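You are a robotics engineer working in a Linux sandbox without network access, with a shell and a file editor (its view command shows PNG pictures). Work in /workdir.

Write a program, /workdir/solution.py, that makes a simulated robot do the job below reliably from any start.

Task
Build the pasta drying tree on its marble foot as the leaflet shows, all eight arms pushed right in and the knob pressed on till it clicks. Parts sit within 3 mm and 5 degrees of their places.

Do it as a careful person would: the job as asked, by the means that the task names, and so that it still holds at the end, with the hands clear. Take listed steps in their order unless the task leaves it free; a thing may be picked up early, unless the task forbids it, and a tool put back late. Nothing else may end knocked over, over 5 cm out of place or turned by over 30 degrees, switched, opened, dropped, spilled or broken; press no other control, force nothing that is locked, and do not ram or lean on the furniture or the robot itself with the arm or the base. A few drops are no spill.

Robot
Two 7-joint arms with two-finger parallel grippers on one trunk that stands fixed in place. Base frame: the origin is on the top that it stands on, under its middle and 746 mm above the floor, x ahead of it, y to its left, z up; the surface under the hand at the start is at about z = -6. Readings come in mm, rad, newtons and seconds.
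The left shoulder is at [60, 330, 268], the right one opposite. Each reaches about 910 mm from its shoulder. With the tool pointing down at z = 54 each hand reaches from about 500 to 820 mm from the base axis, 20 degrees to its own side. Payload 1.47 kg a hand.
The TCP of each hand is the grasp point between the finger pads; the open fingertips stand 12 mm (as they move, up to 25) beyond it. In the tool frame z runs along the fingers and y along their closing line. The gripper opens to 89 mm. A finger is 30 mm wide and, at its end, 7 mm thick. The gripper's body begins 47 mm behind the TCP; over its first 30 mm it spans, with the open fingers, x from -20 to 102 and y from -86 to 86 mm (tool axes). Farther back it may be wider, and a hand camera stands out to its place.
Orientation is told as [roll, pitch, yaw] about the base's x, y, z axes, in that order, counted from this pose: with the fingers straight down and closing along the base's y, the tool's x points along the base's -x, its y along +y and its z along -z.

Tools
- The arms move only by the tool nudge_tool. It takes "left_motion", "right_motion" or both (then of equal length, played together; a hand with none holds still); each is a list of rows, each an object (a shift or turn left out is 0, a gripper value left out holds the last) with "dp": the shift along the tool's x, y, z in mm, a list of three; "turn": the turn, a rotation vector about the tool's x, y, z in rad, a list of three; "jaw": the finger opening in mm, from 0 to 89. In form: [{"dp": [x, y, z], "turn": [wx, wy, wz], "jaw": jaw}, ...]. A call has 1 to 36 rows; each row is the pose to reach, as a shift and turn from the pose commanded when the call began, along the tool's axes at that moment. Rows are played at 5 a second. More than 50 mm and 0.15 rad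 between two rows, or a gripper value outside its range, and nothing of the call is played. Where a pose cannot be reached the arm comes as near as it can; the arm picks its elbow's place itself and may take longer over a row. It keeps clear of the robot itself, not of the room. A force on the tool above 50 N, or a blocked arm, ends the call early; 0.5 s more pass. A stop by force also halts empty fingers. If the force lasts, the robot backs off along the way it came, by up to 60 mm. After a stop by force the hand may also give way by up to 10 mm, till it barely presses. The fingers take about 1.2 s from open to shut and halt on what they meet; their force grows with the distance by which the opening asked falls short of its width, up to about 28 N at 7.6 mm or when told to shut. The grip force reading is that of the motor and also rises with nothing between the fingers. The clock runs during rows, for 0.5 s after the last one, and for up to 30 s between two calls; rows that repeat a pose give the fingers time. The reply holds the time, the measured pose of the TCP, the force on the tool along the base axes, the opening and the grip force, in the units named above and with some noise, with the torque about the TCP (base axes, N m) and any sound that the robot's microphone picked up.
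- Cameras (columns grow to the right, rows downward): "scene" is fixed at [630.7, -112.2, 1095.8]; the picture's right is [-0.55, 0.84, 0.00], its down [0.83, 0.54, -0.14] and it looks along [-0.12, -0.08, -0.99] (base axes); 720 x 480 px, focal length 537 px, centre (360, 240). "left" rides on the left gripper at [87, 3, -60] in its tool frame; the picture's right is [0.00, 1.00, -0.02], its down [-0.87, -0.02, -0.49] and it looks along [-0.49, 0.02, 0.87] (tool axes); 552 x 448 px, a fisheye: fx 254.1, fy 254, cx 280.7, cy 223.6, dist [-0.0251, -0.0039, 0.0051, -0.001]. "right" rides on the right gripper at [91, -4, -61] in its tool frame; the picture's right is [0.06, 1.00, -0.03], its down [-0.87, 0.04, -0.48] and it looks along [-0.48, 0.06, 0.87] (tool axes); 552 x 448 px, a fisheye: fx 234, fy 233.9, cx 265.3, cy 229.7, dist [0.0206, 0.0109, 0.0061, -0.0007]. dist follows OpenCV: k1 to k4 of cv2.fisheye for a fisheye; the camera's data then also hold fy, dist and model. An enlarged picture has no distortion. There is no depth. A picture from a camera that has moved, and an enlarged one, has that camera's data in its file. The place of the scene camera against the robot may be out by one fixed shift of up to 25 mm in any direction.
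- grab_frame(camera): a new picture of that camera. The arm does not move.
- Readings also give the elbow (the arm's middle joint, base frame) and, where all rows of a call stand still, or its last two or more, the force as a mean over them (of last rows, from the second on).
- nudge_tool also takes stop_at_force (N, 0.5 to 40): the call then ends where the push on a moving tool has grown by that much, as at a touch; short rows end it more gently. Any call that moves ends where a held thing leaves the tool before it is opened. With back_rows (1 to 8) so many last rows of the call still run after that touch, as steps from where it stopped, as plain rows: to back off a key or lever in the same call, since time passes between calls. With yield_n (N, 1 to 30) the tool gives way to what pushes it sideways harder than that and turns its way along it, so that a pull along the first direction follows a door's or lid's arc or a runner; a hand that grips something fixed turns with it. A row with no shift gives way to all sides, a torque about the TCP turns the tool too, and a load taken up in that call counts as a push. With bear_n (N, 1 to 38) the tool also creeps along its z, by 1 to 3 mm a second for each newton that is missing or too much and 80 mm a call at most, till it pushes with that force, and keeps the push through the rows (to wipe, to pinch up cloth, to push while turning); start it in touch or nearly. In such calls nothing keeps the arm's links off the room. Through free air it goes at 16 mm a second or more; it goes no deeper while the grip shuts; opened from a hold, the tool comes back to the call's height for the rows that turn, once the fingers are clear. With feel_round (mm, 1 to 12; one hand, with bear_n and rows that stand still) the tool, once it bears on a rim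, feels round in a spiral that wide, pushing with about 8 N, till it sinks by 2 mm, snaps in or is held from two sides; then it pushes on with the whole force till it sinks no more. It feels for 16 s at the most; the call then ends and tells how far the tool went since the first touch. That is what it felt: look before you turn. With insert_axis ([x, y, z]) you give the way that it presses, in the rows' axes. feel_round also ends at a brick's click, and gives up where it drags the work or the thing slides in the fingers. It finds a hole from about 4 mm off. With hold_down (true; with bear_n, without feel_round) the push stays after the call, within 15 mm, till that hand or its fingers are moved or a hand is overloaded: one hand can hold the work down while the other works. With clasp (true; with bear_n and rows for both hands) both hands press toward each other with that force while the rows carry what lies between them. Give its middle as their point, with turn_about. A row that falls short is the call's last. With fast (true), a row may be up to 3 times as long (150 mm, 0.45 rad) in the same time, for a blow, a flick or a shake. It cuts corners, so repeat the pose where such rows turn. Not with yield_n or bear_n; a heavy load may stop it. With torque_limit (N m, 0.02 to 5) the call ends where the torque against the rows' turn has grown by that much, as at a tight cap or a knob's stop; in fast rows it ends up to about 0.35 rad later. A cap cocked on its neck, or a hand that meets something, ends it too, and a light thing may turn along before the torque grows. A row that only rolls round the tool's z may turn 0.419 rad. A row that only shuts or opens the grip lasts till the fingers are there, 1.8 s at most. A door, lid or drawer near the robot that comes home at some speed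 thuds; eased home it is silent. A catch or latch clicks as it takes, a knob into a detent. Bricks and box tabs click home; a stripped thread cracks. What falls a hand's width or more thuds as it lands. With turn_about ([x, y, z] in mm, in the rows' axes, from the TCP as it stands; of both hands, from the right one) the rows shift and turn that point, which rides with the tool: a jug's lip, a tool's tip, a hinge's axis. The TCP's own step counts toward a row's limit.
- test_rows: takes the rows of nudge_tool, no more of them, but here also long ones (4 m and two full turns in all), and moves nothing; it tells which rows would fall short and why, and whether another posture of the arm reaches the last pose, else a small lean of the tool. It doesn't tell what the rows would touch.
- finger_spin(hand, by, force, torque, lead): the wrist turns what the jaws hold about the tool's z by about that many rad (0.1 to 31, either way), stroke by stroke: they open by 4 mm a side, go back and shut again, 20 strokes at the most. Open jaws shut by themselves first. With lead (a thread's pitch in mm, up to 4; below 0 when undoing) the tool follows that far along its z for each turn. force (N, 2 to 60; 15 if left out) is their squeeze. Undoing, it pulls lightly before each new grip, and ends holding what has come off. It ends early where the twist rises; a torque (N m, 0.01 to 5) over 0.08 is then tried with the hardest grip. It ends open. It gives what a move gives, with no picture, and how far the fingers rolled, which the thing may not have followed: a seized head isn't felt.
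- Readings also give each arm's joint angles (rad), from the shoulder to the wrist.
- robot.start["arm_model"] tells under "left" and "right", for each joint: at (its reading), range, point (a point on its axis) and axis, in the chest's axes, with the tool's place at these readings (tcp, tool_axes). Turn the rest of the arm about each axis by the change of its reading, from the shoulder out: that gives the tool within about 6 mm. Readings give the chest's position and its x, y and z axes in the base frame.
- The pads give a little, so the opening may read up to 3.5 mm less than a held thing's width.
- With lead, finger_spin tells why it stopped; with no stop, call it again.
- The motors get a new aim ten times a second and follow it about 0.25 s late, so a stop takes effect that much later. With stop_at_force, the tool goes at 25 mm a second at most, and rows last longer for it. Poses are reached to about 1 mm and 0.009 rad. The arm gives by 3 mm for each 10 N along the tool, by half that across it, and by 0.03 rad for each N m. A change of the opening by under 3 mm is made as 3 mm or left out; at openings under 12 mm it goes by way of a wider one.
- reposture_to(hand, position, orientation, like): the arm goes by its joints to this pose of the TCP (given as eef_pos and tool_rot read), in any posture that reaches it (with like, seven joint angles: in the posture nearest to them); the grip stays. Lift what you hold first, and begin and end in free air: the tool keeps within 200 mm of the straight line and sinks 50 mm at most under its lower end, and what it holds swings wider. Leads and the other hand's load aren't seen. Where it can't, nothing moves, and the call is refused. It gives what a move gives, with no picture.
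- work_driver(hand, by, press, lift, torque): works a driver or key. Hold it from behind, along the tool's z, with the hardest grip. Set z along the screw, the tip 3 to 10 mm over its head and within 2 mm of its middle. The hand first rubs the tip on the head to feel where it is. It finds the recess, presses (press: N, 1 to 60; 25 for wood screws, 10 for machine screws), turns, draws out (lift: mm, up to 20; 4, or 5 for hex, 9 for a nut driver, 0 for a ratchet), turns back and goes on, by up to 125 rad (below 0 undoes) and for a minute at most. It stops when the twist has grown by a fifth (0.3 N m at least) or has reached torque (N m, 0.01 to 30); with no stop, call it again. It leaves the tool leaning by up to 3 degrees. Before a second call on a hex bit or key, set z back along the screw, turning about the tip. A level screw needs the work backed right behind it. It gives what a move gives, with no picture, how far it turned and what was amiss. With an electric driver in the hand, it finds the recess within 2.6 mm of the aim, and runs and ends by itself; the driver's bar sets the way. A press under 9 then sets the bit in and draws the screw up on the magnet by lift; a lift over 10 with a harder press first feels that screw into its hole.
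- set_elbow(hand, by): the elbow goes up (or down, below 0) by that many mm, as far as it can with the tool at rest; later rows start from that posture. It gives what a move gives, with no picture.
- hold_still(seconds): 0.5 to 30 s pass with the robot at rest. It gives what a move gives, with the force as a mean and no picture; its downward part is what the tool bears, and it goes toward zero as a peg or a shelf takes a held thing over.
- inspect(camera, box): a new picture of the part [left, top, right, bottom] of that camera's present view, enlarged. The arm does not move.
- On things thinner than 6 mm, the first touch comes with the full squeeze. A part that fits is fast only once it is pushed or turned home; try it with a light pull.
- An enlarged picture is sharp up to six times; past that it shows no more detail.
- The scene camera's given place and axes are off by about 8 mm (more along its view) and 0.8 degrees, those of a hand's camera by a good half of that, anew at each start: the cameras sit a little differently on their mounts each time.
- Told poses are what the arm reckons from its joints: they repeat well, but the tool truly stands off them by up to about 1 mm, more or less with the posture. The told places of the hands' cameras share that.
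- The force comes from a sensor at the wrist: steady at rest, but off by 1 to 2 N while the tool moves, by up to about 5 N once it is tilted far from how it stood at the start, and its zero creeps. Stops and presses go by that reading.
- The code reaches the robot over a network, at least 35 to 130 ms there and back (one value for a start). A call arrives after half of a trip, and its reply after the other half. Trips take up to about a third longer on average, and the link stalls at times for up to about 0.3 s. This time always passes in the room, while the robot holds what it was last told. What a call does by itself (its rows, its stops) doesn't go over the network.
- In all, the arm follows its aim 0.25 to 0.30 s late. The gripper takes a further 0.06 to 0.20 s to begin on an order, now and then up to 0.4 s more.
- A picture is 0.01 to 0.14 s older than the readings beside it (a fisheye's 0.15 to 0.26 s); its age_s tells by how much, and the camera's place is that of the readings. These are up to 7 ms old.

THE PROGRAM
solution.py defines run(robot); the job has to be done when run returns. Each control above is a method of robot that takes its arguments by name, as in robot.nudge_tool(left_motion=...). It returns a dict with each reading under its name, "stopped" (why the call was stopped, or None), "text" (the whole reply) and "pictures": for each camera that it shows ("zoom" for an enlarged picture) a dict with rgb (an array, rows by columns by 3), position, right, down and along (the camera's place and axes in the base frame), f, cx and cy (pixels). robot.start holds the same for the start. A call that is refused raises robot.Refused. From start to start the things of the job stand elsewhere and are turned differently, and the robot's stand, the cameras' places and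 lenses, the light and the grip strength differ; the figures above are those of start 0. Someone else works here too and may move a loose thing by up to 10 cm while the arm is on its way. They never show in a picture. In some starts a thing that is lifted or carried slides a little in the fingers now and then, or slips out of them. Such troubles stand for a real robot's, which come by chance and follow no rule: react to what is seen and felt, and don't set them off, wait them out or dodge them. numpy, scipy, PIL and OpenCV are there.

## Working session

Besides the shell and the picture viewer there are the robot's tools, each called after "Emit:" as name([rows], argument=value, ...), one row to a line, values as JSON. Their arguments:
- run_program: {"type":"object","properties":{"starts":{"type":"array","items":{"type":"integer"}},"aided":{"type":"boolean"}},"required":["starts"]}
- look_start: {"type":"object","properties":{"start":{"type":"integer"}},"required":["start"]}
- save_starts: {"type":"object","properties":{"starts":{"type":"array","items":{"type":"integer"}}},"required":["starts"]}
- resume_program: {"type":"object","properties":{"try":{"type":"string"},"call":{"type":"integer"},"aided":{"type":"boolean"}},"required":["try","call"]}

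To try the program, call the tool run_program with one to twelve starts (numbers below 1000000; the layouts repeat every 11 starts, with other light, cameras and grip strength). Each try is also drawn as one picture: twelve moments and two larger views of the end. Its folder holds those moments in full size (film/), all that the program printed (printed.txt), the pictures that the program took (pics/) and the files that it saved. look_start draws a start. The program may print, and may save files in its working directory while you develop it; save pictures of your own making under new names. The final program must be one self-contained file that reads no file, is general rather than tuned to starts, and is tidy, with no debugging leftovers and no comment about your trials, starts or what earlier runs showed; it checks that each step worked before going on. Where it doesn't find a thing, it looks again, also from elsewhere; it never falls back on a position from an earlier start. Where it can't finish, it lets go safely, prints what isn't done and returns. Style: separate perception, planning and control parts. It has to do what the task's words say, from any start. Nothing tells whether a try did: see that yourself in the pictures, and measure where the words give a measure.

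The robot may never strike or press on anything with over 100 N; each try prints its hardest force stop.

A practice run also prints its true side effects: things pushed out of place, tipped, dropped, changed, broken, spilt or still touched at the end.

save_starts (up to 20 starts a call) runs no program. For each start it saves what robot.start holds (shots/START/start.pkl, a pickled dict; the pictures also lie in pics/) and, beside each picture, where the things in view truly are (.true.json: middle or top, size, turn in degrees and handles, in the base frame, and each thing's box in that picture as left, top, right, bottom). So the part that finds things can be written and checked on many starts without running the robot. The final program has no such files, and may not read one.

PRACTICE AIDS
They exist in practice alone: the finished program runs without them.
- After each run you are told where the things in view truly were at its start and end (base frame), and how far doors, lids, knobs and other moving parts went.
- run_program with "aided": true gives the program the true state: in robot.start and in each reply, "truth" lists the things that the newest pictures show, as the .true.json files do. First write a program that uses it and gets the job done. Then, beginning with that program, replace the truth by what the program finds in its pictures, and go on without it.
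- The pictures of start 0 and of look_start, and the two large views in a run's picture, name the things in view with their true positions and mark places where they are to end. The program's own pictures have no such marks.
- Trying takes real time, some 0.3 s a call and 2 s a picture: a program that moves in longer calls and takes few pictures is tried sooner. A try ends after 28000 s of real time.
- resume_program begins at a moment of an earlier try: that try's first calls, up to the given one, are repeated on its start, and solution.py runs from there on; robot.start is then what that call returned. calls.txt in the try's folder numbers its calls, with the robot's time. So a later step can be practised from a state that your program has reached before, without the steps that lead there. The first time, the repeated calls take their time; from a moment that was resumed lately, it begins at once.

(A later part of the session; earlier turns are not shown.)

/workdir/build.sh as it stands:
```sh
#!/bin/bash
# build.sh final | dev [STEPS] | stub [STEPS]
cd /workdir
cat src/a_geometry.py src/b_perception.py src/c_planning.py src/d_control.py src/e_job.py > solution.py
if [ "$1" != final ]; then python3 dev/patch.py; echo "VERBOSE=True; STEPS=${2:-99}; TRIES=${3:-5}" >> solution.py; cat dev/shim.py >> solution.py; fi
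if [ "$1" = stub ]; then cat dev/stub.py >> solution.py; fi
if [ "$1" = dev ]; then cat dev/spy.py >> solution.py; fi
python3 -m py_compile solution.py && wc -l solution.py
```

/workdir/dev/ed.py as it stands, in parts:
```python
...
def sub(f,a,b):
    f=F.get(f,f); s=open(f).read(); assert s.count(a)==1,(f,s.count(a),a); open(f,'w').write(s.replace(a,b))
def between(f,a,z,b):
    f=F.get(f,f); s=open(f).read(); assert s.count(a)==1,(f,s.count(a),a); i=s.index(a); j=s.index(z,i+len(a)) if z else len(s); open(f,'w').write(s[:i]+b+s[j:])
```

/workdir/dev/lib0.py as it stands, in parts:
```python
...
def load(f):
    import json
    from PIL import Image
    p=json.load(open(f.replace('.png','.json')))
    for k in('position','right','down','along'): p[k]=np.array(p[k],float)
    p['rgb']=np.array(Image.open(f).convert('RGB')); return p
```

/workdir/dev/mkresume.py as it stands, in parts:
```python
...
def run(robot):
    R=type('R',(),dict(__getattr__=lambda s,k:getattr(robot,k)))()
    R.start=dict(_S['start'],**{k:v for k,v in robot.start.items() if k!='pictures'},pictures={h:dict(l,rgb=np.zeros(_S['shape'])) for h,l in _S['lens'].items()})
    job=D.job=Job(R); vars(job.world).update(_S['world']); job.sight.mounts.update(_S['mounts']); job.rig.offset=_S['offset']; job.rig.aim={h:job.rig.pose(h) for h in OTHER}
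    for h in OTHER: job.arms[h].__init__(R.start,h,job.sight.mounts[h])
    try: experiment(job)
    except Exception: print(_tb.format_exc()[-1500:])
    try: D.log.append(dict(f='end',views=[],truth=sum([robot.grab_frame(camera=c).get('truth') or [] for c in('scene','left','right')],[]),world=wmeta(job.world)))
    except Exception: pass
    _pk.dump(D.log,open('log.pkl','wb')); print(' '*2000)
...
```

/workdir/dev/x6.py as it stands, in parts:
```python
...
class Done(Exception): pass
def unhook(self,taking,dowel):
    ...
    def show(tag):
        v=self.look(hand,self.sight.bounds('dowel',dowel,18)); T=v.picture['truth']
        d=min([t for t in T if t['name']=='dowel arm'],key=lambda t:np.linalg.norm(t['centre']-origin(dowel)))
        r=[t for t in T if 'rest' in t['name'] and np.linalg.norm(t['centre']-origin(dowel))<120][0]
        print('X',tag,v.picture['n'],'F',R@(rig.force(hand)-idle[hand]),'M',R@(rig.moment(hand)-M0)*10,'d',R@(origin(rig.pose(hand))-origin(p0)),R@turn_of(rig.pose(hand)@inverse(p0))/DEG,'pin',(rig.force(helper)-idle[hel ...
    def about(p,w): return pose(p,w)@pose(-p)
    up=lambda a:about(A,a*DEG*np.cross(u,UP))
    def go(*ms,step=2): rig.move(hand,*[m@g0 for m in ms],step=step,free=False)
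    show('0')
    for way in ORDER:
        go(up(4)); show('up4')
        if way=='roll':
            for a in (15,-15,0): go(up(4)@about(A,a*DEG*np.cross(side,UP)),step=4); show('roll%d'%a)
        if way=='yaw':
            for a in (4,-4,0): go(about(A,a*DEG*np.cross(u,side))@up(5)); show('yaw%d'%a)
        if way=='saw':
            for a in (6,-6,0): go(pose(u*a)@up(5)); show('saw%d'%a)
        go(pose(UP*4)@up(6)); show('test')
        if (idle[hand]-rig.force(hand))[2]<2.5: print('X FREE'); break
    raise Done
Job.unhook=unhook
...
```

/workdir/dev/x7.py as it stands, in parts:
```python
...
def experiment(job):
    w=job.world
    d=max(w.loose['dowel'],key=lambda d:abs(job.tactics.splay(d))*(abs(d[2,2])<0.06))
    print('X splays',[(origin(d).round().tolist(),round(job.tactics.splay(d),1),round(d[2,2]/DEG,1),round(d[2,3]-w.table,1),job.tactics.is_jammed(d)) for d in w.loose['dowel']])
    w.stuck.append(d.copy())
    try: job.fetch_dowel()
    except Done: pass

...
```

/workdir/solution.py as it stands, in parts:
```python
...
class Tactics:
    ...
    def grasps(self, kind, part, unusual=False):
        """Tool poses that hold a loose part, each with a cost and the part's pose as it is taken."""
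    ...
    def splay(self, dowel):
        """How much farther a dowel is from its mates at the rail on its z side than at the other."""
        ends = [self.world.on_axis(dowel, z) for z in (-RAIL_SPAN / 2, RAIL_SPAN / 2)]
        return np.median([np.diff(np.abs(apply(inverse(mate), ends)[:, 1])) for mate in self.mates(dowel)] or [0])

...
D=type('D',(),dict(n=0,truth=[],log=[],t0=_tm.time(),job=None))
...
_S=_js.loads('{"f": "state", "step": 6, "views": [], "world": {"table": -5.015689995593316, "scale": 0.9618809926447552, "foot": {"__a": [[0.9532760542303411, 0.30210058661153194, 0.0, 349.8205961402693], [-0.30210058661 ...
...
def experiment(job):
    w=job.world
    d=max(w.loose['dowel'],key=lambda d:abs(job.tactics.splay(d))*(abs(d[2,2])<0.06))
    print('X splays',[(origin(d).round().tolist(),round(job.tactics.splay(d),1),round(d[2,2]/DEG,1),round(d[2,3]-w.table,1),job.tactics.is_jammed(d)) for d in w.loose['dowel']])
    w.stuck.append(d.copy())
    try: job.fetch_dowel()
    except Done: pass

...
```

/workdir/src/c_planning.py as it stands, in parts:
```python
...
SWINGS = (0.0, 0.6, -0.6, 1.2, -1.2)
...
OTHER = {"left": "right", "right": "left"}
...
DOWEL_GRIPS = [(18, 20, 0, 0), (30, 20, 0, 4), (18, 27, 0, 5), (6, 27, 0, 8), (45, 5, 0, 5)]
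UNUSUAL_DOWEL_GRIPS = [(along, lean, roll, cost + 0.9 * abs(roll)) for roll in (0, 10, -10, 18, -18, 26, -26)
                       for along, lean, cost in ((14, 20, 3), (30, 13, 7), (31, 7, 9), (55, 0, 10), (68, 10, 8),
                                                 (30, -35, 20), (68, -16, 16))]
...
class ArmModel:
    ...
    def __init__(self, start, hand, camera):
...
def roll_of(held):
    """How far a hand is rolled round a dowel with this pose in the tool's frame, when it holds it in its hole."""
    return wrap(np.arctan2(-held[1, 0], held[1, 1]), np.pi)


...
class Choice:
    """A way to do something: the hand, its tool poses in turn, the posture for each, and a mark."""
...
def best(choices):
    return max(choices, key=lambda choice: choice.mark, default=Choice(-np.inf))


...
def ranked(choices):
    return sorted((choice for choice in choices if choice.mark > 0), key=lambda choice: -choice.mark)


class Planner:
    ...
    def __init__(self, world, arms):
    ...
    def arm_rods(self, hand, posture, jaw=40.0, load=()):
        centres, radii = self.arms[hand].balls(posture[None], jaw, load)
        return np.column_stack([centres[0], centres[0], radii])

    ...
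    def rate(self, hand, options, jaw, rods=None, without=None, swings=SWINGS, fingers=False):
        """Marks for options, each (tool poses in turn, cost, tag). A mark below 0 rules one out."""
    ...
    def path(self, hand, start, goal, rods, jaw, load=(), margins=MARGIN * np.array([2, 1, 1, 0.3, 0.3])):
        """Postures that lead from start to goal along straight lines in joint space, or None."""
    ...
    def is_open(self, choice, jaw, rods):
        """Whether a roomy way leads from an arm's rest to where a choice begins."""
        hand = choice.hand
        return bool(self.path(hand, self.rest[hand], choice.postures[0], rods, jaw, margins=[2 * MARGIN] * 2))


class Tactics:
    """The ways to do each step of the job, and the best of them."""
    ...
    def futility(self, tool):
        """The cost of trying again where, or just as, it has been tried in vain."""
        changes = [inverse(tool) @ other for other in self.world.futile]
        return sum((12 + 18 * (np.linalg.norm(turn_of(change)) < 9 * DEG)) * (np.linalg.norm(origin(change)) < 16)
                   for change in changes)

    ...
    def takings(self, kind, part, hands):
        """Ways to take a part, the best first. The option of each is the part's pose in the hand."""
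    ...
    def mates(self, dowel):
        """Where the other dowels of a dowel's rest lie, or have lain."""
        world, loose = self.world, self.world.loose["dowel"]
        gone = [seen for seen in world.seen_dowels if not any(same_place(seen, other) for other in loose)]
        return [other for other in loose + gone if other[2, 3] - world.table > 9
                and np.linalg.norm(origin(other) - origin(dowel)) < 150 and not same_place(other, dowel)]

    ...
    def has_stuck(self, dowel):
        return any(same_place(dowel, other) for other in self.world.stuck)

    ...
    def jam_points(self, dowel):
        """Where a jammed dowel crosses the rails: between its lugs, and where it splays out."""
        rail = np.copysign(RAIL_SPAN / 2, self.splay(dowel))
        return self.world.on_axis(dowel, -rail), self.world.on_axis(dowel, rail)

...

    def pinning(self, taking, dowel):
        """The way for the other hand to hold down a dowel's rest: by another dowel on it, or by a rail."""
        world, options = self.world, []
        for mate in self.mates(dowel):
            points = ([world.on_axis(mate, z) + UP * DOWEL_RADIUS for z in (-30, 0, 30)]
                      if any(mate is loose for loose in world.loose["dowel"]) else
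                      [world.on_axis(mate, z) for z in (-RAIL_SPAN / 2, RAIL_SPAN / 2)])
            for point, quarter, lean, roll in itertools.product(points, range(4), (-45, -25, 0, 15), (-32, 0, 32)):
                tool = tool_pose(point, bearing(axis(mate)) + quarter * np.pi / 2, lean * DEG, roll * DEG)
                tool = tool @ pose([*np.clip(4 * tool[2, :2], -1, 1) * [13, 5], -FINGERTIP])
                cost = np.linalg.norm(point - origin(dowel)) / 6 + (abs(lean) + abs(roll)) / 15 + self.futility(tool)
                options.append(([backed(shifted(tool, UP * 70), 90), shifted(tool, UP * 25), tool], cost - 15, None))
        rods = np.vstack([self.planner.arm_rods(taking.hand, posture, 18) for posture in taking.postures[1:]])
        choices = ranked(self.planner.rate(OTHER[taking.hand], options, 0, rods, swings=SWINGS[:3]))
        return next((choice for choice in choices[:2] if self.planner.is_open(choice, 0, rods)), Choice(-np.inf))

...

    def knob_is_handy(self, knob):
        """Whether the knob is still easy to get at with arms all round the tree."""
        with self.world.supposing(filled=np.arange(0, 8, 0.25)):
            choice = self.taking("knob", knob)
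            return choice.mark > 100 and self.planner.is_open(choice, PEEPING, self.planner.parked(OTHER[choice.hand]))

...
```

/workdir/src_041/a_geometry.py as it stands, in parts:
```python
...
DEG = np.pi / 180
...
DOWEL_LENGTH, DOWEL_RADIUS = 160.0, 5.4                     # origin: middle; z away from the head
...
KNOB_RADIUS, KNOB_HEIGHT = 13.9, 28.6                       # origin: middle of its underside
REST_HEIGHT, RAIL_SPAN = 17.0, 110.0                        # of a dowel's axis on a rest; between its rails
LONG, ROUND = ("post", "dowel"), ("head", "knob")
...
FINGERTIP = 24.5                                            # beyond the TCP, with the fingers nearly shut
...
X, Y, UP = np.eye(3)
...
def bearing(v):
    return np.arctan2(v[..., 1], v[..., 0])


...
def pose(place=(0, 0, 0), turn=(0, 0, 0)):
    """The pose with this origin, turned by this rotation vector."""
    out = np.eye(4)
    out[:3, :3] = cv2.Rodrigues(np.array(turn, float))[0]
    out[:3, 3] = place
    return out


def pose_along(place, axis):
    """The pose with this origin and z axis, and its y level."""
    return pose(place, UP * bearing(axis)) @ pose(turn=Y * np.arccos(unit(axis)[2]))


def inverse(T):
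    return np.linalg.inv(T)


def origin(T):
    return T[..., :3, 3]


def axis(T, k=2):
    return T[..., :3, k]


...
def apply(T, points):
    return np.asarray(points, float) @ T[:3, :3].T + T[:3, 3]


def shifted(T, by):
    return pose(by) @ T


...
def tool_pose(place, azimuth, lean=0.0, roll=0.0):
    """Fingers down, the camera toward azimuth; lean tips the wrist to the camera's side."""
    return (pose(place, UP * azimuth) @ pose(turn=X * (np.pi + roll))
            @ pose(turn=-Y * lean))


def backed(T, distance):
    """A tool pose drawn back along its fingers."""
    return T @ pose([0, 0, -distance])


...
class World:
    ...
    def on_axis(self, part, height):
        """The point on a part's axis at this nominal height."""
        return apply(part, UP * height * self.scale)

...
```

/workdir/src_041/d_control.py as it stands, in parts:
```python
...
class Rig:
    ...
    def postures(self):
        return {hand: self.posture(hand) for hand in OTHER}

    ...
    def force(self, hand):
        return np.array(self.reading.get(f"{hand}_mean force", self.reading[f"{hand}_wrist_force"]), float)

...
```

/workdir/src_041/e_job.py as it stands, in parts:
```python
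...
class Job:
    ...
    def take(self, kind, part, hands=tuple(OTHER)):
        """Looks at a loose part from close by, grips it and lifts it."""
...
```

```bash
cd /workdir && export OMP_NUM_THREADS=1; python3 - <<'E'
import sys; sys.path.insert(0,'dev'); from ed import *
between('c','    def pinning(self','    def knob_is_handy','''    def leverage(self, dowel, grip, pin):
        """The moment with which a grip can prise up a jammed dowel before its rest tips, for each newton that
        pins the rest down."""
        pinched, free = self.jam_points(dowel)
        (_, _, lifted), (_, aside, pinned) = apply(inverse(pose_along(pinched, free - pinched)), [grip, pin])
        return lifted * min(pinned / lifted, (RAIL_SPAN + 6 - pinned) / max(RAIL_SPAN + 6 - lifted, 1),
                            1 - abs(aside) / REST_WIDTH)

    def pinning(self, taking, dowel):
        """The way for the other hand to hold down a dowel's rest: by another dowel on it, or by a rail."""
        world, options = self.world, []
        grip = apply(taking.poses[2], UP * (FINGERTIP - 6))
        for mate in self.mates(dowel):
            points = ([world.on_axis(mate, z) + UP * DOWEL_RADIUS for z in range(-40, 41, 20)]
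                      if any(mate is loose for loose in world.loose["dowel"]) else
                      [world.on_axis(mate, z) for z in (-RAIL_SPAN / 2, RAIL_SPAN / 2)])
            for point, quarter, lean, roll in itertools.product(points, range(4), (-45, -25, 0, 15), (-32, 0, 32)):
                tool = tool_pose(point, bearing(axis(mate)) + quarter * np.pi / 2, lean * DEG, roll * DEG)
                tool = tool @ pose([*np.clip(4 * tool[2, :2], -1, 1) * [13, 5], -FINGERTIP])
                cost = 35 - self.leverage(dowel, grip, point) + (abs(lean) + abs(roll)) / 15 + self.futility(tool)
                options.append(([backed(shifted(tool, UP * 70), 90), shifted(tool, UP * 25), tool], cost, None))
        rods = np.vstack([self.planner.arm_rods(taking.hand, posture, 18) for posture in taking.postures[1:]])
        choices = ranked(self.planner.rate(OTHER[taking.hand], options, 0, rods, swings=SWINGS[:3]))
        return next((choice for choice in choices[:2] if self.planner.is_open(choice, 0, rods)), Choice(-np.inf))

    def with_pinning(self, takings, dowel):
        """Ways to take a jammed dowel, marked down where the grip is rolled, on the lug at the end that splays
        out or far from it, or where the other hand can't well hold the rest."""
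        def eased(taking):
            reach = abs(apply(inverse(taking.poses[2]), self.jam_points(dowel)[1])[0])
            cost = 0.7 * abs(roll_of(taking.option)) / DEG + (0.3 * (reach - 35) if reach > 20 else 40)
            return replace(taking, mark=taking.mark - cost)

        choices, unpinned = [], -np.inf if self.has_stuck(dowel) else 60
        for taking in ranked(map(eased, takings))[:30]:
            if taking.mark > best(choices).mark + 5:
                mark = min(taking.mark, max(self.pinning(taking, dowel).mark, unpinned))
                choices.append(replace(taking, mark=mark))
        return ranked(choices)

''')
sub('a','REST_HEIGHT, RAIL_SPAN = 17.0, 110.0  ','REST_WIDTH = 137.0\nREST_HEIGHT, RAIL_SPAN = 17.0, 110.0  ')
E
grep -n "def pose_along" -A8 src/a_geometry.py; grep -n "def between" -A8 dev/ed.py; grep -n "def knob_is_handy" -B3 src/c_planning.py; sed -n 1,40p dev/fake_tip.py
```

```text
76:def pose_along(place, axis):
77-    """The pose with this origin and z axis, and its y level."""
78-    return pose(place, UP * bearing(axis)) @ pose(turn=Y * np.arccos(unit(axis)[2]))
79-
80-
81-def inverse(T):
82-    return np.linalg.inv(T)
83-
84-
4:def between(f,a,z,b):
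5-    f=F.get(f,f); s=open(f).read(); assert s.count(a)==1,(f,s.count(a),a); i=s.index(a); j=s.index(z,i+len(a)) if z else len(s); open(f,'w').write(s[:i]+b+s[j:])
663-                choices.append(replace(taking, mark=mark))
664-        return ranked(choices)
665-
666:    def knob_is_handy(self, knob):
exec(open('/workdir/dev/fake.py').read().split("if __name__=='__main__':\n  for")[0])
kind=sys.argv[1]
for L in map(int,sys.argv[2:]):
    out=[]
    for n,tilt in enumerate(STILL[kind][1:]):
        job=make(L,0); w=job.world; R=np.random.default_rng([L,n]); job.get_ready(); w.foot=w.stand=job.tactics.site(); w.post_stands=True
        if kind=='knob':
            w.head=w.foot@pose(UP*140*w.scale); w.filled=set(range(8)); w.loose['head']=[]; w.loose['dowel']=[]
        r=R.uniform(130,260); spot=origin(w.foot)+r*heading(R.uniform(0,7)); spot[2]=w.table
        part=w.laid(kind,pose(turn=UP*R.uniform(0,7))@pose(turn=Y*tilt*DEG)@pose(turn=UP*R.uniform(0,7)),spot)
        w.loose[kind]=[part]; w.outline+=[c[:2] for c in job.sight.bounds(kind,part,-5)]; seq=[tilt]
        def lose(k,near):
            p=w.loose[k][-1]; t=tilt_of(p)/DEG; s=min(STILL[k],key=lambda s:abs(s-t)); seq.append(int(t))
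            w.loose[k]=[w.laid(k,pose(turn=UP*bearing(axis(p)))@pose(turn=Y*s*DEG),np.r_[w.middle(k,p)[:2],w.table])]
        job.lose=lose; t0=time.time()
        try: job.fetch(kind); res='ok'
        except Setback as e: res=str(e)
        out.append('r%d %s %s %ds'%(r,seq,res,time.time()-t0))
    print(kind,L,' | '.join(out),flush=True)
```

```bash
cd /workdir && export OMP_NUM_THREADS=1; python3 - <<'E'
s=open('dev/x6.py').read()
a=s.index("    show('0')"); b=s.index("    raise Done")
s=s[:a]+'''    show('0')
    yaw=lambda a:about(A,a*DEG*np.cross(u,side))
    seq=[('up3',up(3)),('up5',up(5)),('out2',yaw(2)@up(5)),('out4',yaw(4)@up(5)),('out6',yaw(6)@up(5)),('out8',yaw(8)@up(5)),('mid',up(5)),('saw+',pose(u*10)@up(5)),('saw-',pose(-u*10)@up(5)),('mid',up(5)),('up8',up(8)),('up11',up(11)),('up14',up(14))]
    for k,(tag,m) in enumerate(seq):
        go(m); show(tag)
        if k>1 and (idle[hand]-rig.force(hand))[2]<1.5: print('X FREE'); break
'''+s[b:]
s=s.replace('26*UP','34*UP')
open('dev/x8.py','w').write(s)
E
python3 dev/mkresume.py 041_start34 6 dev/x8.py
```

```text
2463 solution.py
state at call 156
```

Emit:
resume_program(try="041_start34", call=156, aided=true)

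```text
start 34: the program ran to its end; ended at 342 s after 55 calls; force stops 1, the hardest at 65 N; side effects: none; picture: runs/045_start34/film.png
truly, at the start (base frame, mm): marble foot middle [394.0, -92.0, 4.0], turned -12.0 degrees; square post middle [498.0, 45.0, 4.0], turned 29.0 degrees; round head middle [555.0, -356.0, 28.0], turned 164.0 degrees; dowel arm middle [758.0, -275.0, 5.0], turned -145.0 degrees; dowel arm middle [736.0, -242.0, 8.0], turned -145.0 degrees; dowel arm middle [713.0, -209.0, 8.0], turned -145.0 degrees; dowel arm middle [690.0, -176.0, 5.0], turned -145.0 degrees; dowel arm middle [237.0, 22.0, 8.0], turned -127.0 degrees; dowel arm middle [198.0, 47.0, 8.0], turned -120.0 degrees; dowel arm middle [163.0, 67.0, 8.0], turned -120.0 degrees; dowel arm middle [127.0, 87.0, 8.0], turned -120.0 degrees; green knob middle [289.0, -32.0, 5.0], turned 138.0 degrees; leaflet middle [449.0, -616.0, 123.0], turned 140.0 degrees; dowel rest middle [180.0, 57.0, 0.0], turned 150.0 degrees; dowel rest middle [720.0, -227.0, 0.0], turned 102.0 degrees
truly, at the end (base frame, mm): marble foot middle [394.0, -92.0, 4.0], turned -12.0 degrees; square post middle [394.0, -92.0, 84.0], turned -102.0 degrees; round head middle [394.0, -92.0, 188.0], turned -102.0 degrees; dowel arm middle [758.0, -275.0, 5.0], turned -145.0 degrees; dowel arm middle [736.0, -242.0, 8.0], turned -145.0 degrees; dowel arm middle [713.0, -209.0, 8.0], turned -145.0 degrees; dowel arm middle [690.0, -176.0, 5.0], turned -145.0 degrees; dowel arm middle [242.0, 20.0, 8.0], turned -127.0 degrees; dowel arm middle [202.0, 45.0, 8.0], turned -119.0 degrees; dowel arm middle [167.0, 65.0, 8.0], turned -119.0 degrees; dowel arm middle [132.0,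 84.0, 8.0], turned -119.0 degrees; green knob middle [602.0, -324.0, 5.0], turned 18.0 degrees; dowel rest middle [184.0, 55.0, 0.0], turned 151.0 degrees
s are from after the stop); the commanded pose is now the me']
X up11 50 F [  2.3   3.5 -10.1] M [-0.2  0.3  0.1] d [-4.9  1.8 15.1] [-0.4 10.8  0.3] pin 23.0 -4.9 dow -127.0 1 [3.0, 14.0] rest 151.0 0 [-9.0, 8.0]
   . 51 unhook nud l 341.8 [254.6  43.9  49. ] F [ 0.  -0.2 -0.7] M [0.03, 0.0, 0.01] o 0.0  ['stops so far: 1, the hardest at 65 N']
X up14 52 F [-0.5 -0.1 -0.7] M [0.1 0.7 0.1] d [-8.1  0.1 21.4] [ 0.  13.9  0. ] pin 0.0 -4.6 dow -127.0 1 [3.0, 14.0] rest 151.0 0 [-9.0, 8.0]
X FREE
```

```bash
cd /workdir && grep -a "^X\|^Y" $(ls -d runs/* | tail -1)/printed.txt | sed 's/np.float64//g' | cut -c1-430 
```

```text
X splays [([126.0, 87.0, 5.0], (0.4), (-0.9), (13.4), np.False_), ([161.0, 65.0, 4.0], (0.4), (0.6), (12.3), np.False_), ([236.0, 18.0, 2.0], (14.6), (-0.3), (10.1), np.False_), ([196.0, 45.0, 2.0], (0.3), (-0.6), (10.5), np.False_), ([694.0, -180.0, -0.0], (12.0), (-2.5), (8.5), np.False_), ([712.0, -207.0, 7.0], (-1.1), (-0.6), (15.9), np.False_), ([737.0, -243.0, 7.0], (0.5), (1.1), (15.1), np.False_), ([764.0, -274.0, 4.0]
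X grip [88.3 -0.  19.1] pin [ 44.8 -57.7  26.8]
X 0 26 F [ 2.6 -0.6  0.1] M [ 0.2 -0.2 -0.3] d [0. 0. 0.] [ 0.  0. -0.] pin 33.0 0.0 dow -127.0 0 [3.0, 13.0] rest 150.0 0 [-9.0, 8.0]
X up3 28 F [ 1.7  2.5 -9.8] M [ 0.2  0.2 -0.4] d [-1.1 -0.1  0.8] [-0.1  2.9  0.2] pin 33.0 0.0 dow -127.0 0 [3.0, 13.0] rest 150.0 0 [-9.0, 8.0]
X up5 30 F [  2.6   4.4 -15.3] M [-0.4  0.4  0.2] d [-1.1 -1.1  1.5] [0.1 5.1 0.4] pin 33.0 -0.1 dow -127.0 0 [3.0, 14.0] rest 151.0 0 [-9.0, 8.0]
X out2 32 F [  2.1  -1.1 -14. ] M [0.7 1.4 3.9] d [-1.8 -0.2  1.3] [ 0.4  5.1 -1.1] pin 33.0 -0.1 dow -128.0 0 [3.0, 14.0] rest 150.0 0 [-9.0, 8.0]
X out4 34 F [ -0.2  -4.  -12.5] M [1.5 1.1 5.8] d [-2.5  1.5  1.5] [ 0.8  4.9 -3. ] pin 33.0 -0.2 dow -129.0 0 [3.0, 14.0] rest 149.0 0 [-9.0, 8.0]
X out6 36 F [ -1.8  -5.7 -11.9] M [1.5 0.9 5.6] d [-3.7  4.1  1.6] [ 0.7  4.8 -5.1] pin 33.0 0.0 dow -130.0 0 [3.0, 14.0] rest 147.0 0 [-9.0, 8.0]
X out8 38 F [ -3.1  -5.7 -11.3] M [ 1.4 -0.5  6.2] d [-4.7  7.   1.6] [ 0.3  4.8 -7.2] pin 33.0 -0.1 dow -132.0 0 [3.0, 14.0] rest 146.0 0 [-9.0, 8.0]
X mid 40 F [  2.6   4.5 -13.6] M [ 0.3  0.4 -3. ] d [-2.6  3.1  5.2] [-0.3  5.1 -0.6] pin 24.0 -2.7 dow -129.0 2 [2.0, 17.0] rest 148.0 2 [-9.0, 11.0]
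X saw+ 42 F [ -8.4   2.1 -13. ] M [ 0.1 -0.2  2. ] d [4.4 1.1 5.2] [-0.4  4.7  0.2] pin 20.0 -3.0 dow -127.0 2 [2.0, 17.0] rest 151.0 2 [-9.0, 11.0]
X saw- 44 F [ 11.7   8.2 -17.9] M [-1.1  3.4 -2.7] d [-5.4  2.5  6.2] [-0.9  5.8  0.3] pin 27.0 -3.2 dow -128.0 2 [3.0, 18.0] rest 149.0 1 [-9.0, 12.0]
X mid 46 F [  1.5   5.9 -16.1] M [-0.7  0.6  0.4] d [-0.8  0.7  6.7] [-0.6  5.4  0.3] pin 24.0 -3.4 dow -127.0 2 [3.0, 18.0] rest 151.0 1 [-9.0, 12.0]
X up8 48 F [  2.3   5.9 -18.6] M [-0.8  0.1  0.1] d [-1.4  0.6 10.1] [-0.6  8.3  0.5] pin 28.0 -1.6 dow -127.0 3 [5.0, 21.0] rest 151.0 2 [-9.0, 15.0]
X up11 50 F [  2.3   3.5 -10.1] M [-0.2  0.3  0.1] d [-4.9  1.8 15.1] [-0.4 10.8  0.3] pin 23.0 -4.9 dow -127.0 1 [3.0, 14.0] rest 151.0 0 [-9.0, 8.0]
X up14 52 F [-0.5 -0.1 -0.7] M [0.1 0.7 0.1] d [-8.1  0.1 21.4] [ 0.  13.9  0. ] pin 0.0 -4.6 dow -127.0 1 [3.0, 14.0] rest 151.0 0 [-9.0, 8.0]
X FREE
```

```bash
cd /workdir && export OMP_NUM_THREADS=1; sed -n '176,182p' runs/037_start34/calls.txt | cut -c1-200; grep -a "^178 \|^ *\. 178" runs/037_start34/printed.txt | cut -c1-300; awk '/arm_1/,0' runs/036_start34/printed.txt | grep -a "unhook nud\|^lift\|^Setback\|grasp nud" | cut -c1-150 | sed 's/   \. //; s/ nud//; s/\["stopped.*/STOP/' | grep -a -B9 -A0 "^lift" | tail -21; diff <(sed -n '/def unhooking/,/def pinning/p' src_037/c_planning.py) <(sed -n '/def unhooking/,/def leverage/p' src/c_planning.py)
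```

```text
176 266.4 s nudge_tool
177 268.0 s nudge_tool
178 270.4 s nudge_tool
179 273.5 s nudge_tool
180 275.1 s nudge_tool
181 276.7 s nudge_tool
182 278.3 s nudge_tool
   . 178 unhook nud l 270.4 [212.5  -7.7  29.5] F [-3.4  1.1 -0.2] M [-0.06, 0.06, 0.46] o 10.8  
lift [237.6  21.9   7.9] [([180.0, 57.0, 0.0], 150.0, 0)] [([180.0, 56.0, 20.0], 151.0, 7)]
Setback: the rest came up with the dowel.
218 grasp l 377.7 [220.2   0.   28.1] F [ 0.4 -0.5 -0.2] M [0.04, 0.04, 0.01] o 17.5  
219 grasp l 379.3 [220.2   0.   28.1] F [ 0.4 -0.4 -0. ] M [0.02, 0.02, 0.02] o 10.3  
222 unhook r 385.7 [233.9 118.3 173.7] F [-0.4  0.3  0.2] M [-0.04, -0.05, 0.03] o 0.0  
223 unhook r 388.9 [178.9 100.   60.2] F [-0.5  0.4 -0.4] M [-0.06, 0.0, 0.04] o 0.0  
224 unhook r 392.3 [179.1 100.3  39.2] F [-0.8 -0.1  1.6] M [-0.12, -0.08, 0.07] o 0.0  STOP
225 unhook l 394.8 [218.8  -1.3  30.5] F [-0.1  0.6 -2. ] M [-0.13, 0.08, 0.0] o 10.3  
226 unhook l 397.6 [219.7   0.6  39.2] F [-0.6  1.9 -5.7] M [0.0, -0.05, -0.09] o 10.3  
227 unhook r 401.2 [233.3 117.3 174. ] F [-0.7 -0.1  0.2] M [-0.02, -0.09, 0.02] o 0.0  
lift [236.7  21.4   8.7] [([180.0, 57.0, 0.0], 151.0, 0)] [([180.0, 57.0, 20.0], 150.0, 7)]
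Setback: the rest came up with the dowel.
245 grasp l 478.3 [215.   -5.7  27.4] F [ 0.1 -0.3 -0.3] M [0.04, -0.03, -0.01] o 17.5  
246 grasp l 479.9 [215.   -5.8  27.4] F [ 0.2 -0.3 -0.2] M [0.04, -0.03, -0.03] o 10.3  
249 unhook r 486.0 [223.2 112.3 157.6] F [-0.2 -0.3  0.3] M [0.0, -0.04, -0.04] o 0.0  
250 unhook r 490.1 [151.2 115.1  58.2] F [-0.5 -0.1  0.4] M [-0.03, -0.06, -0.02] o 0.0  
251 unhook r 493.3 [151.1 115.4  39. ] F [-0.5 -0.2  1.8] M [-0.07, -0.01, 0.01] o 0.0  STOP
252 unhook l 495.8 [213.3  -8.3  29.4] F [-0.3 -1.1  1.8] M [-0.01, 0.06, 0.19] o 10.3  
253 unhook l 498.8 [214.5  -6.6  40.2] F [ 0.1 -0.2 -0.5] M [0.03, -0.03, -0.01] o 10.3  
254 unhook r 502.4 [223.  112.1 157.2] F [-0.3  0.  -0.3] M [-0.03, 0.05, -0.03] o 0.0  
lift [236.6  21.9   8.4] [([180.0, 58.0, 0.0], 150.0, 0)] [([182.0, 58.0, 0.0], 148.0, 0)]
3,4c3
<         rail = np.copysign(RAIL_SPAN / 2, self.splay(dowel))
<         pinched, free = self.world.on_axis(dowel, -rail), self.world.on_axis(dowel, rail)
---
>         pinched, free = self.jam_points(dowel)
9c8
<     def pinning(self, taking, dowel):
---
>     def leverage(self, dowel, grip, pin):
```

```bash
cd /workdir && export OMP_NUM_THREADS=1; python3 - <<'E'
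import pickle,numpy as np,sys
sys.path.insert(0,'/workdir')
np.set_printoptions(precision=1,suppress=True)
for run in ['036_start34','037_start34','036_start43','037_start43','041_start34']:
    L=pickle.load(open('runs/'+run+'/log.pkl','rb')); first=None
    for e in L:
        if e['f']=='rest':
            a,b=e['views']; p=e['part'][:3,3]
            if first is None: first=p
            if np.linalg.norm(p-first)>15: continue
            tool=min((h[0] for h in a['hands']),key=lambda T:np.linalg.norm(T[:3,3]-p)).copy(); tool[2,3]-=24
            d=min([t for t in a['truth'] if t['name']=='dowel arm'],key=lambda t:np.linalg.norm(t['centre']-p))
            y=np.radians(d['yaw']+(180 if '34' in run else 0)); u=np.array([np.cos(y),np.sin(y),0])
            tip=tool[:3,3]+tool[:3,2]*25
            print(run,a['n'],'tip along %.0f z %.1f'%((tip-d['centre'])@u,tip[2]-d['centre'][2]),'lean toward B %.0f'%np.degrees(np.arcsin(-tool[:3,2]@u)),'cam toward B %.0f'%(tool[:3,0]@u),'yawerr %.1f'%np.degrees(tool[:3,1]@u))
E
```

```text
036_start34 189 tip along -15 z -3.1 lean toward B -27 cam toward B -1 yawerr 0.5
036_start34 217 tip along -16 z -2.8 lean toward B -27 cam toward B -1 yawerr 0.3
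036_start34 244 tip along -27 z -4.1 lean toward B -20 cam toward B -1 yawerr 0.6
037_start34 168 tip along -28 z -3.4 lean toward B -20 cam toward B -1 yawerr 0.1
036_start43 165 tip along 12 z -3.8 lean toward B 20 cam toward B 1 yawerr 0.1
036_start43 244 tip along 11 z -4.3 lean toward B 20 cam toward B 1 yawerr 0.4
036_start43 285 tip along 29 z -5.0 lean toward B 12 cam toward B 1 yawerr 0.5
036_start43 312 tip along 28 z -5.4 lean toward B 13 cam toward B 1 yawerr -0.0
036_start43 339 tip along 27 z -5.3 lean toward B 12 cam toward B 1 yawerr 0.3
036_start43 603 tip along 12 z -3.7 lean toward B 20 cam toward B 1 yawerr -0.2
036_start43 632 tip along 12 z -3.7 lean toward B 20 cam toward B 1 yawerr -0.3
037_start43 160 tip along 28 z -4.8 lean toward B 13 cam toward B 1 yawerr 0.0
037_start43 239 tip along 11 z -4.5 lean toward B 19 cam toward B 1 yawerr -0.0
037_start43 286 tip along 27 z -4.1 lean toward B 13 cam toward B 1 yawerr 0.0
037_start43 319 tip along 28 z -5.8 lean toward B 13 cam toward B 1 yawerr -0.2
037_start43 408 tip along 27 z -10.1 lean toward B 8 cam toward B 1 yawerr 0.2
041_start34 165 tip along 15 z -4.5 lean toward B 20 cam toward B 1 yawerr -0.4
041_start34 186 tip along -17 z -2.3 lean toward B -27 cam toward B -1 yawerr 0.5
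041_start34 226 tip along -16 z -2.5 lean toward B -27 cam toward B -1 yawerr 0.3
041_start34 265 tip along 27 z -4.6 lean toward B 20 cam toward B 1 yawerr -0.2
041_start34 305 tip along -16 z -3.4 lean toward B -27 cam toward B -1 yawerr 0.2
041_start34 345 tip along 26 z -5.0 lean toward B 20 cam toward B 1 yawerr -0.0
041_start34 388 tip along 16 z -2.7 lean toward B 27 cam toward B 1 yawerr -0.4
041_start34 431 tip along 28 z -3.9 lean toward B 19 cam toward B 1 yawerr -0.5
```

```bash
cd /workdir && export OMP_NUM_THREADS=1; python3 - <<'E'
s=open('dev/x6.py').read()
a=s.index("    show('0')"); b=s.index("    raise Done")
s=s[:a]+'''    show('0')
    seq=[('up%d'%k,up(k)) for k in (1,2,3,5,7,10)]+[('lift%d'%k,pose(UP*k)@up(7)) for k in (3,6,9)]
    for k,(tag,m) in enumerate(seq):
        go(m); show(tag)
'''+s[b:]
s=s.replace('26*UP','16*UP')
s+='''
DOWEL_GRIPS[:]=[(30,20,0,0)]; UNUSUAL_DOWEL_GRIPS[:]=[(30,20,0,0)]
def with_pinning(self,takings,dowel):
    return [t for t in takings if np.linalg.norm(origin(t.poses[2])-self.jam_points(dowel)[0])<50]
Tactics.with_pinning=with_pinning
Tactics.leverage=lambda self,d,g,p:40-np.linalg.norm(p-origin(d))/6
Tactics.taking=lambda self,kind,part,hands=tuple(OTHER),like=None: best(self.takings(kind,part,['left']))
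Job.fetch_dowel=lambda self:self.take('dowel',[d for d in self.world.loose['dowel'] if self.tactics.has_stuck(d)][0])
'''
open('dev/x7.py','w').write(s)
E
python3 dev/mkresume.py 041_start34 6 dev/x7.py
```

```text
2463 solution.py
state at call 156
```

Emit:
resume_program(try="041_start34", call=156, aided=true)

```text
start 34: the program ran to its end; ended at 225 s after 3 calls; force stops 0; side effects: none; picture: runs/046_start34/film.png
truly, at the start (base frame, mm): marble foot middle [394.0, -92.0, 4.0], turned -12.0 degrees; square post middle [498.0, 45.0, 4.0], turned 29.0 degrees; round head middle [555.0, -356.0, 28.0], turned 164.0 degrees; dowel arm middle [758.0, -275.0, 5.0], turned -145.0 degrees; dowel arm middle [736.0, -242.0, 8.0], turned -145.0 degrees; dowel arm middle [713.0, -209.0, 8.0], turned -145.0 degrees; dowel arm middle [690.0, -176.0, 5.0], turned -145.0 degrees; dowel arm middle [237.0, 22.0, 8.0], turned -127.0 degrees; dowel arm middle [198.0, 47.0, 8.0], turned -120.0 degrees; dowel arm middle [163.0, 67.0, 8.0], turned -120.0 degrees; dowel arm middle [127.0, 87.0, 8.0], turned -120.0 degrees; green knob middle [289.0, -32.0, 5.0], turned 138.0 degrees; leaflet middle [449.0, -616.0, 123.0], turned 140.0 degrees; dowel rest middle [180.0, 57.0, 0.0], turned 150.0 degrees; dowel rest middle [720.0, -227.0, 0.0], turned 102.0 degrees
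truly, at the end (base frame, mm): marble foot middle [394.0, -92.0, 4.0], turned -12.0 degrees; square post middle [394.0, -92.0, 84.0], turned -102.0 degrees; round head middle [394.0, -92.0, 188.0], turned -102.0 degrees; dowel arm middle [758.0, -275.0, 5.0], turned -145.0 degrees; dowel arm middle [736.0, -242.0, 8.0], turned -145.0 degrees; dowel arm middle [713.0, -209.0, 8.0], turned -145.0 degrees; dowel arm middle [690.0, -176.0, 5.0], turned -145.0 degrees; dowel arm middle [237.0, 22.0, 8.0], turned -127.0 degrees; dowel arm middle [198.0, 47.0, 8.0], turned -120.0 degrees; dowel arm middle [163.0, 67.0, 8.0], turned -120.0 degrees; dowel arm middle [127.0, 87.0, 8.0], turned -120.0 degrees; green knob middle [602.0, -324.0, 5.0], turned 18.0 degrees; dowel rest middle [720.0, -227.0, 0.0], turned 102.0 degrees; leaflet middle [449.0, -616.0, 123.0], turned 140.0 degrees
.world.loose['dowel'] if self.tactics.has_stuck(d)][0])
                                ~~~~~~~~~^^^^^^^^^^^^^^^^^^^^^^^^^^^^^^^^^^^^^^^^^^^^^^^^^^^^^^^^^^^^^^^^^^^^^^^^^^^^^^^^
  File "solution.py", line 1794, in take
    choice = self.close_in(kind, part, hands)
  File "solution.py", line 1820, in close_in
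    hand = self.begin(choice, f"take the {kind}", jaw=56)
  File "solution.py", line 1658, in begin
    raise Setback(f"no hand can {what}")
<run_path>.Setback: no hand can take the dowel
```

```bash
cd /workdir && grep -a "^X\|^Y" $(ls -d runs/* | tail -1)/printed.txt | sed 's/np.float64//g' | cut -c1-230 | tail -n +2
```

```text
(no output)
```

```bash
cd /workdir && export OMP_NUM_THREADS=1; sed -i 's/^    w.stuck.append(d.copy())/    d[2,3]=8; w.stuck.append(d.copy())/' dev/x7.py; sed -i 's/jam_points(dowel)\[0\])<50/jam_points(dowel)[0])<60/' dev/x7.py; python3 dev/mkresume.py 041_start34 6 dev/x7.py
```

```text
2463 solution.py
state at call 156
```

Emit:
resume_program(try="041_start34", call=156, aided=true)

```text
start 34: the program ran to its end; ended at 225 s after 3 calls; force stops 0; side effects: none; picture: runs/047_start34/film.png
truly, at the start (base frame, mm): marble foot middle [394.0, -92.0, 4.0], turned -12.0 degrees; square post middle [498.0, 45.0, 4.0], turned 29.0 degrees; round head middle [555.0, -356.0, 28.0], turned 164.0 degrees; dowel arm middle [758.0, -275.0, 5.0], turned -145.0 degrees; dowel arm middle [736.0, -242.0, 8.0], turned -145.0 degrees; dowel arm middle [713.0, -209.0, 8.0], turned -145.0 degrees; dowel arm middle [690.0, -176.0, 5.0], turned -145.0 degrees; dowel arm middle [237.0, 22.0, 8.0], turned -127.0 degrees; dowel arm middle [198.0, 47.0, 8.0], turned -120.0 degrees; dowel arm middle [163.0, 67.0, 8.0], turned -120.0 degrees; dowel arm middle [127.0, 87.0, 8.0], turned -120.0 degrees; green knob middle [289.0, -32.0, 5.0], turned 138.0 degrees; leaflet middle [449.0, -616.0, 123.0], turned 140.0 degrees; dowel rest middle [180.0, 57.0, 0.0], turned 150.0 degrees; dowel rest middle [720.0, -227.0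, 0.0], turned 102.0 degrees
truly, at the end (base frame, mm): marble foot middle [394.0, -92.0, 4.0], turned -12.0 degrees; square post middle [394.0, -92.0, 84.0], turned -102.0 degrees; round head middle [394.0, -92.0, 188.0], turned -102.0 degrees; dowel arm middle [758.0, -275.0, 5.0], turned -145.0 degrees; dowel arm middle [736.0, -242.0, 8.0], turned -145.0 degrees; dowel arm middle [713.0, -209.0, 8.0], turned -145.0 degrees; dowel arm middle [690.0, -176.0, 5.0], turned -145.0 degrees; dowel arm middle [237.0, 22.0, 8.0], turned -127.0 degrees; dowel arm middle [198.0, 47.0, 8.0], turned -120.0 degrees; dowel arm middle [163.0, 67.0, 8.0], turned -120.0 degrees; dowel arm middle [127.0, 87.0, 8.0], turned -120.0 degrees; green knob middle [602.0, -324.0, 5.0], turned 18.0 degrees; dowel rest middle [720.0, -227.0, 0.0], turned 102.0 degrees; leaflet middle [449.0, -616.0, 123.0], turned 140.0 degrees
.world.loose['dowel'] if self.tactics.has_stuck(d)][0])
                                ~~~~~~~~~^^^^^^^^^^^^^^^^^^^^^^^^^^^^^^^^^^^^^^^^^^^^^^^^^^^^^^^^^^^^^^^^^^^^^^^^^^^^^^^^
  File "solution.py", line 1794, in take
    choice = self.close_in(kind, part, hands)
  File "solution.py", line 1820, in close_in
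    hand = self.begin(choice, f"take the {kind}", jaw=56)
  File "solution.py", line 1658, in begin
    raise Setback(f"no hand can {what}")
<run_path>.Setback: no hand can take the dowel
```

```bash
cd /workdir && grep -a "^X\|^Y" $(ls -d runs/* | tail -1)/printed.txt | sed 's/np.float64//g' | cut -c1-230 | tail -n +2
```

```text
(no output)
```

```bash
cd /workdir && export OMP_NUM_THREADS=1; cat > dev/off.py <<'E'
"""offline job from the resume state baked into solution.py"""
import sys,pickle,numpy as np; sys.path.insert(0,'/workdir')
import solution as S
def offline(n):
    st=pickle.load(open(f'/workdir/shots/{n}/start.pkl','rb')); R=type('R',(),{})(); R.start=st; R.Refused=KeyError
    job=S.D.job=S.Job(R); vars(job.world).update(S._S['world']); job.sight.mounts.update(S._S['mounts']); return job
E
python3 - <<'E'
import sys; sys.path.insert(0,'dev'); from off import *
job=offline(34); w=job.world; T=job.tactics
for d in w.loose['dowel']: print(S.origin(d).round(),round(T.splay(d),1),round(d[2,2],3))
d=max(w.loose['dowel'],key=lambda d:abs(T.splay(d))*(abs(d[2,2])<0.06)); d[2,3]=8
for t in T.takings('dowel',d,S.OTHER): print(t.hand,t.mark,S.origin(t.poses[2]))
print(T.jam_points(d),[(S.origin(g),c) for g,c,_ in T.grasps('dowel',d)])
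E
```

```text
[126.  87.   5.] 0.4 -0.015
[161.  65.   4.] 0.4 0.01
[236.  18.   2.] 14.6 -0.006
[196.  45.   2.] 0.3 -0.01
[ 694. -180.   -0.] 12.0 -0.044
[ 712. -207.    7.] -1.1 -0.01
[ 737. -243.    7.] 0.5 0.02
[ 764. -274.    4.] 2.6 0.057
left 139.30943589891447 [214.6  -9.7  26.8]
right 115.08056135893113 [214.6  -9.7  26.8]
(array([204.1, -23.5,   8.3]), array([268.3,  60.3,   7.7])) [(array([258. ,  46.7,  26.5]), np.float64(0.0)), (array([214.6,  -9.7,  26.8]), np.float64(0.0))]
```

```bash
cd /workdir && export OMP_NUM_THREADS=1; grep -n "stuck.append\|<60\|<50" dev/x7.py; python3 - <<'E'
import sys; sys.path.insert(0,'dev'); from off import *
job=offline(34); w=job.world; T=job.tactics
d=max(w.loose['dowel'],key=lambda d:abs(T.splay(d))*(abs(d[2,2])<0.06)); d[2,3]=8; w.stuck.append(d.copy())
print(T.taking('dowel',d).mark, T.takings('dowel',d,['left']), T.with_pinning, T.jam_points(d))
E
tail -30 solution.py | cut -c1-160 | head -14
```

```text
36:    d[2,3]=8; w.stuck.append(d.copy())
42:    return [t for t in takings if np.linalg.norm(origin(t.poses[2])-self.jam_points(dowel)[0])<60]
139.30943589891447 [Choice(mark=np.float64(139.30943589891447), hand='left', poses=array([[[ -0.6,  -0.8,   0.2, 202.4],
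        [ -0.7,   0.6,   0.3, -25.7],
        [ -0.3,   0. ,  -0.9, 107.3],
        [  0. ,   0. ,   0. ,   1. ]],

       [[ -0.6,  -0.8,   0.2, 214.6],
        [ -0.7,   0.6,   0.3,  -9.7],
        [ -0.3,   0. ,  -0.9,  50.8],
        [  0. ,   0. ,   0. ,   1. ]],

       [[ -0.6,  -0.8,   0.2, 214.6],
        [ -0.7,   0.6,   0.3,  -9.7],
        [ -0.3,   0. ,  -0.9,  26.8],
        [  0. ,   0. ,   0. ,   1. ]]]), postures=array([[ 1.3,  0.1,  0. ,  2.3, -0.3,  1. , -0.7],
       [ 1.3,  0.2, -0. ,  2.4, -0.4,  0.8, -0.7],
       [ 1.3,  0.2, -0. ,  2.4, -0.4,  0.7, -0.6]]), option=array([[  0.3,   0. ,   0.9, -27. ],
       [ -0. ,  -1. ,  -0. ,  -0. ],
       [  0.9,  -0. ,  -0.3,  29.6],
       [  0. ,   0. ,   0. ,   1. ]]))] <bound method with_pinning of <solution.Tactics object at 0x7f797770fa10>> (array([204.1, -23.5,   8.3]), array([268.3,  60.3,   7.7]))
    seq=[('up%d'%k,up(k)) for k in (1,2,3,5,7,10)]+[('lift%d'%k,pose(UP*k)@up(7)) for k in (3,6,9)]
    for k,(tag,m) in enumerate(seq):
        go(m); show(tag)
    raise Done
Job.unhook=unhook
def experiment(job):
    w=job.world
    d=max(w.loose['dowel'],key=lambda d:abs(job.tactics.splay(d))*(abs(d[2,2])<0.06))
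    print('X splays',[(origin(d).round().tolist(),round(job.tactics.splay(d),1),round(d[2,2]/DEG,1),round(d[2,3]-w.table,1),job.tactics.is_jammed(d)) for d in w
    d[2,3]=8; w.stuck.append(d.copy())
    try: job.fetch_dowel()
    except Done: pass

DOWEL_GRIPS[:]=[(30,20,0,0)]; UNUSUAL_DOWEL_GRIPS[:]=[(30,20,0,0)]
```

```bash
cd /workdir && ls runs/047_start34; grep -c "d\[2,3\]=8" runs/047_start34/*.py; head -c 1500 runs/047_start34/printed.txt | sed 's/np.float64//g'; grep -n "def same_place" -A4 src/*.py
```

```text
calls.txt
film
film.png
log.pkl
pics
printed.txt
solution.py
1
X splays [([126.0, 87.0, 5.0], (0.4), (-0.9), (13.4), np.False_), ([161.0, 65.0, 4.0], (0.4), (0.6), (12.3), np.False_), ([236.0, 18.0, 2.0], (14.6), (-0.3), (10.1), np.False_), ([196.0, 45.0, 2.0], (0.3), (-0.6), (10.5), np.False_), ([694.0, -180.0, -0.0], (12.0), (-2.5), (8.5), np.False_), ([712.0, -207.0, 7.0], (-1.1), (-0.6), (15.9), np.False_), ([737.0, -243.0, 7.0], (0.5), (1.1), (15.1), np.False_), ([764.0, -274.0, 4.0], (2.6), (3.3), (12.1), np.False_)]
Traceback (most recent call last):
  File "solution.py", line 2518, in run
    try: experiment(job)
         ~~~~~~~~~~^^^^^
  File "solution.py", line 2503, in experiment
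    try: job.fetch_dowel()
         ~~~~~~~~~~~~~~~^^
  File "solution.py", line 2512, in <lambda>
    Job.fetch_dowel=lambda self:self.take('dowel',[d for d in self.world.loose['dowel'] if self.tactics.has_stuck(d)][0])
                                ~~~~~~~~~^^^^^^^^^^^^^^^^^^^^^^^^^^^^^^^^^^^^^^^^^^^^^^^^^^^^^^^^^^^^^^^^^^^^^^^^^^^^^^^^
  File "solution.py", line 1794, in take
    choice = self.close_in(kind, part, hands)
  File "solution.py", line 1820, in close_in
    hand = self.begin(choice, f"take the {kind}", jaw=56)
  File "solution.py", line 1658, in begin
    raise Setback(f"no hand can {what}")
<run_psrc/a_geometry.py:125:def same_place(part, other):
src/a_geometry.py-126-    """Whether two sightings of long parts are of one."""
src/a_geometry.py-127-    ends = apply(inverse(other) @ part, [-50 * UP, 50 * UP])
src/a_geometry.py-128-    return np.abs(ends[:, 1]).max() < 10 and np.linalg.norm(ends.mean(0)) < 100
src/a_geometry.py-129-
```

```bash
cd /workdir && export OMP_NUM_THREADS=1; diff solution.py runs/047_start34/solution.py | cut -c1-200; python3 - <<'E' 2>&1 | tail -5
import sys; sys.path.insert(0,'dev'); from off import *
job=offline(34); w=job.world; T=job.tactics
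d=max(w.loose['dowel'],key=lambda d:abs(T.splay(d))*(abs(d[2,2])<0.06)); d[2,3]=8; w.stuck.append(d.copy())
print([(S.origin(x),T.has_stuck(x)) for x in w.loose['dowel']])
S.experiment(job)
E
sed -n 1816,1826p solution.py
```

```text
           ~~~~~^^^^^^^^^^^^^^^^^^
  File "/workdir/solution.py", line 1496, in call
    reply = getattr(self.robot, control)(**arguments)
            ~~~~~~~^^^^^^^^^^^^^^^^^^^^^
AttributeError: 'R' object has no attribute 'reposture_to'
    def close_in(self, kind, part, hands):
        """Brings a hand over a loose part; gives the way to take it as it is seen from there."""
        choice = self.tactics.taking(kind, part, hands)
        for _ in range(3):
            hand = self.begin(choice, f"take the {kind}", jaw=56)
            self.locate(hand, kind, part)
            choice = self.tactics.taking(kind, part, hands, like=choice)
            if choice.hand == hand and np.abs(choice.postures[0] - self.rig.posture(hand)).max() < ALIKE + 0.1:
                return choice
        raise Setback(f"no grip on the {kind} holds up to a close look")
```

```bash
cd /workdir && export OMP_NUM_THREADS=1; python3 - <<'E'
s=open('dev/mkresume.py').read()
s=s.replace("    try: experiment(job)","    for h in OTHER: job.arms[h].__init__(R.start,h,job.sight.mounts[h])\n    try: experiment(job)")
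open('dev/mkresume.py','w').write(s)
E
python3 dev/mkresume.py 041_start34 6 dev/x7.py
```

```text
2463 solution.py
state at call 156
```

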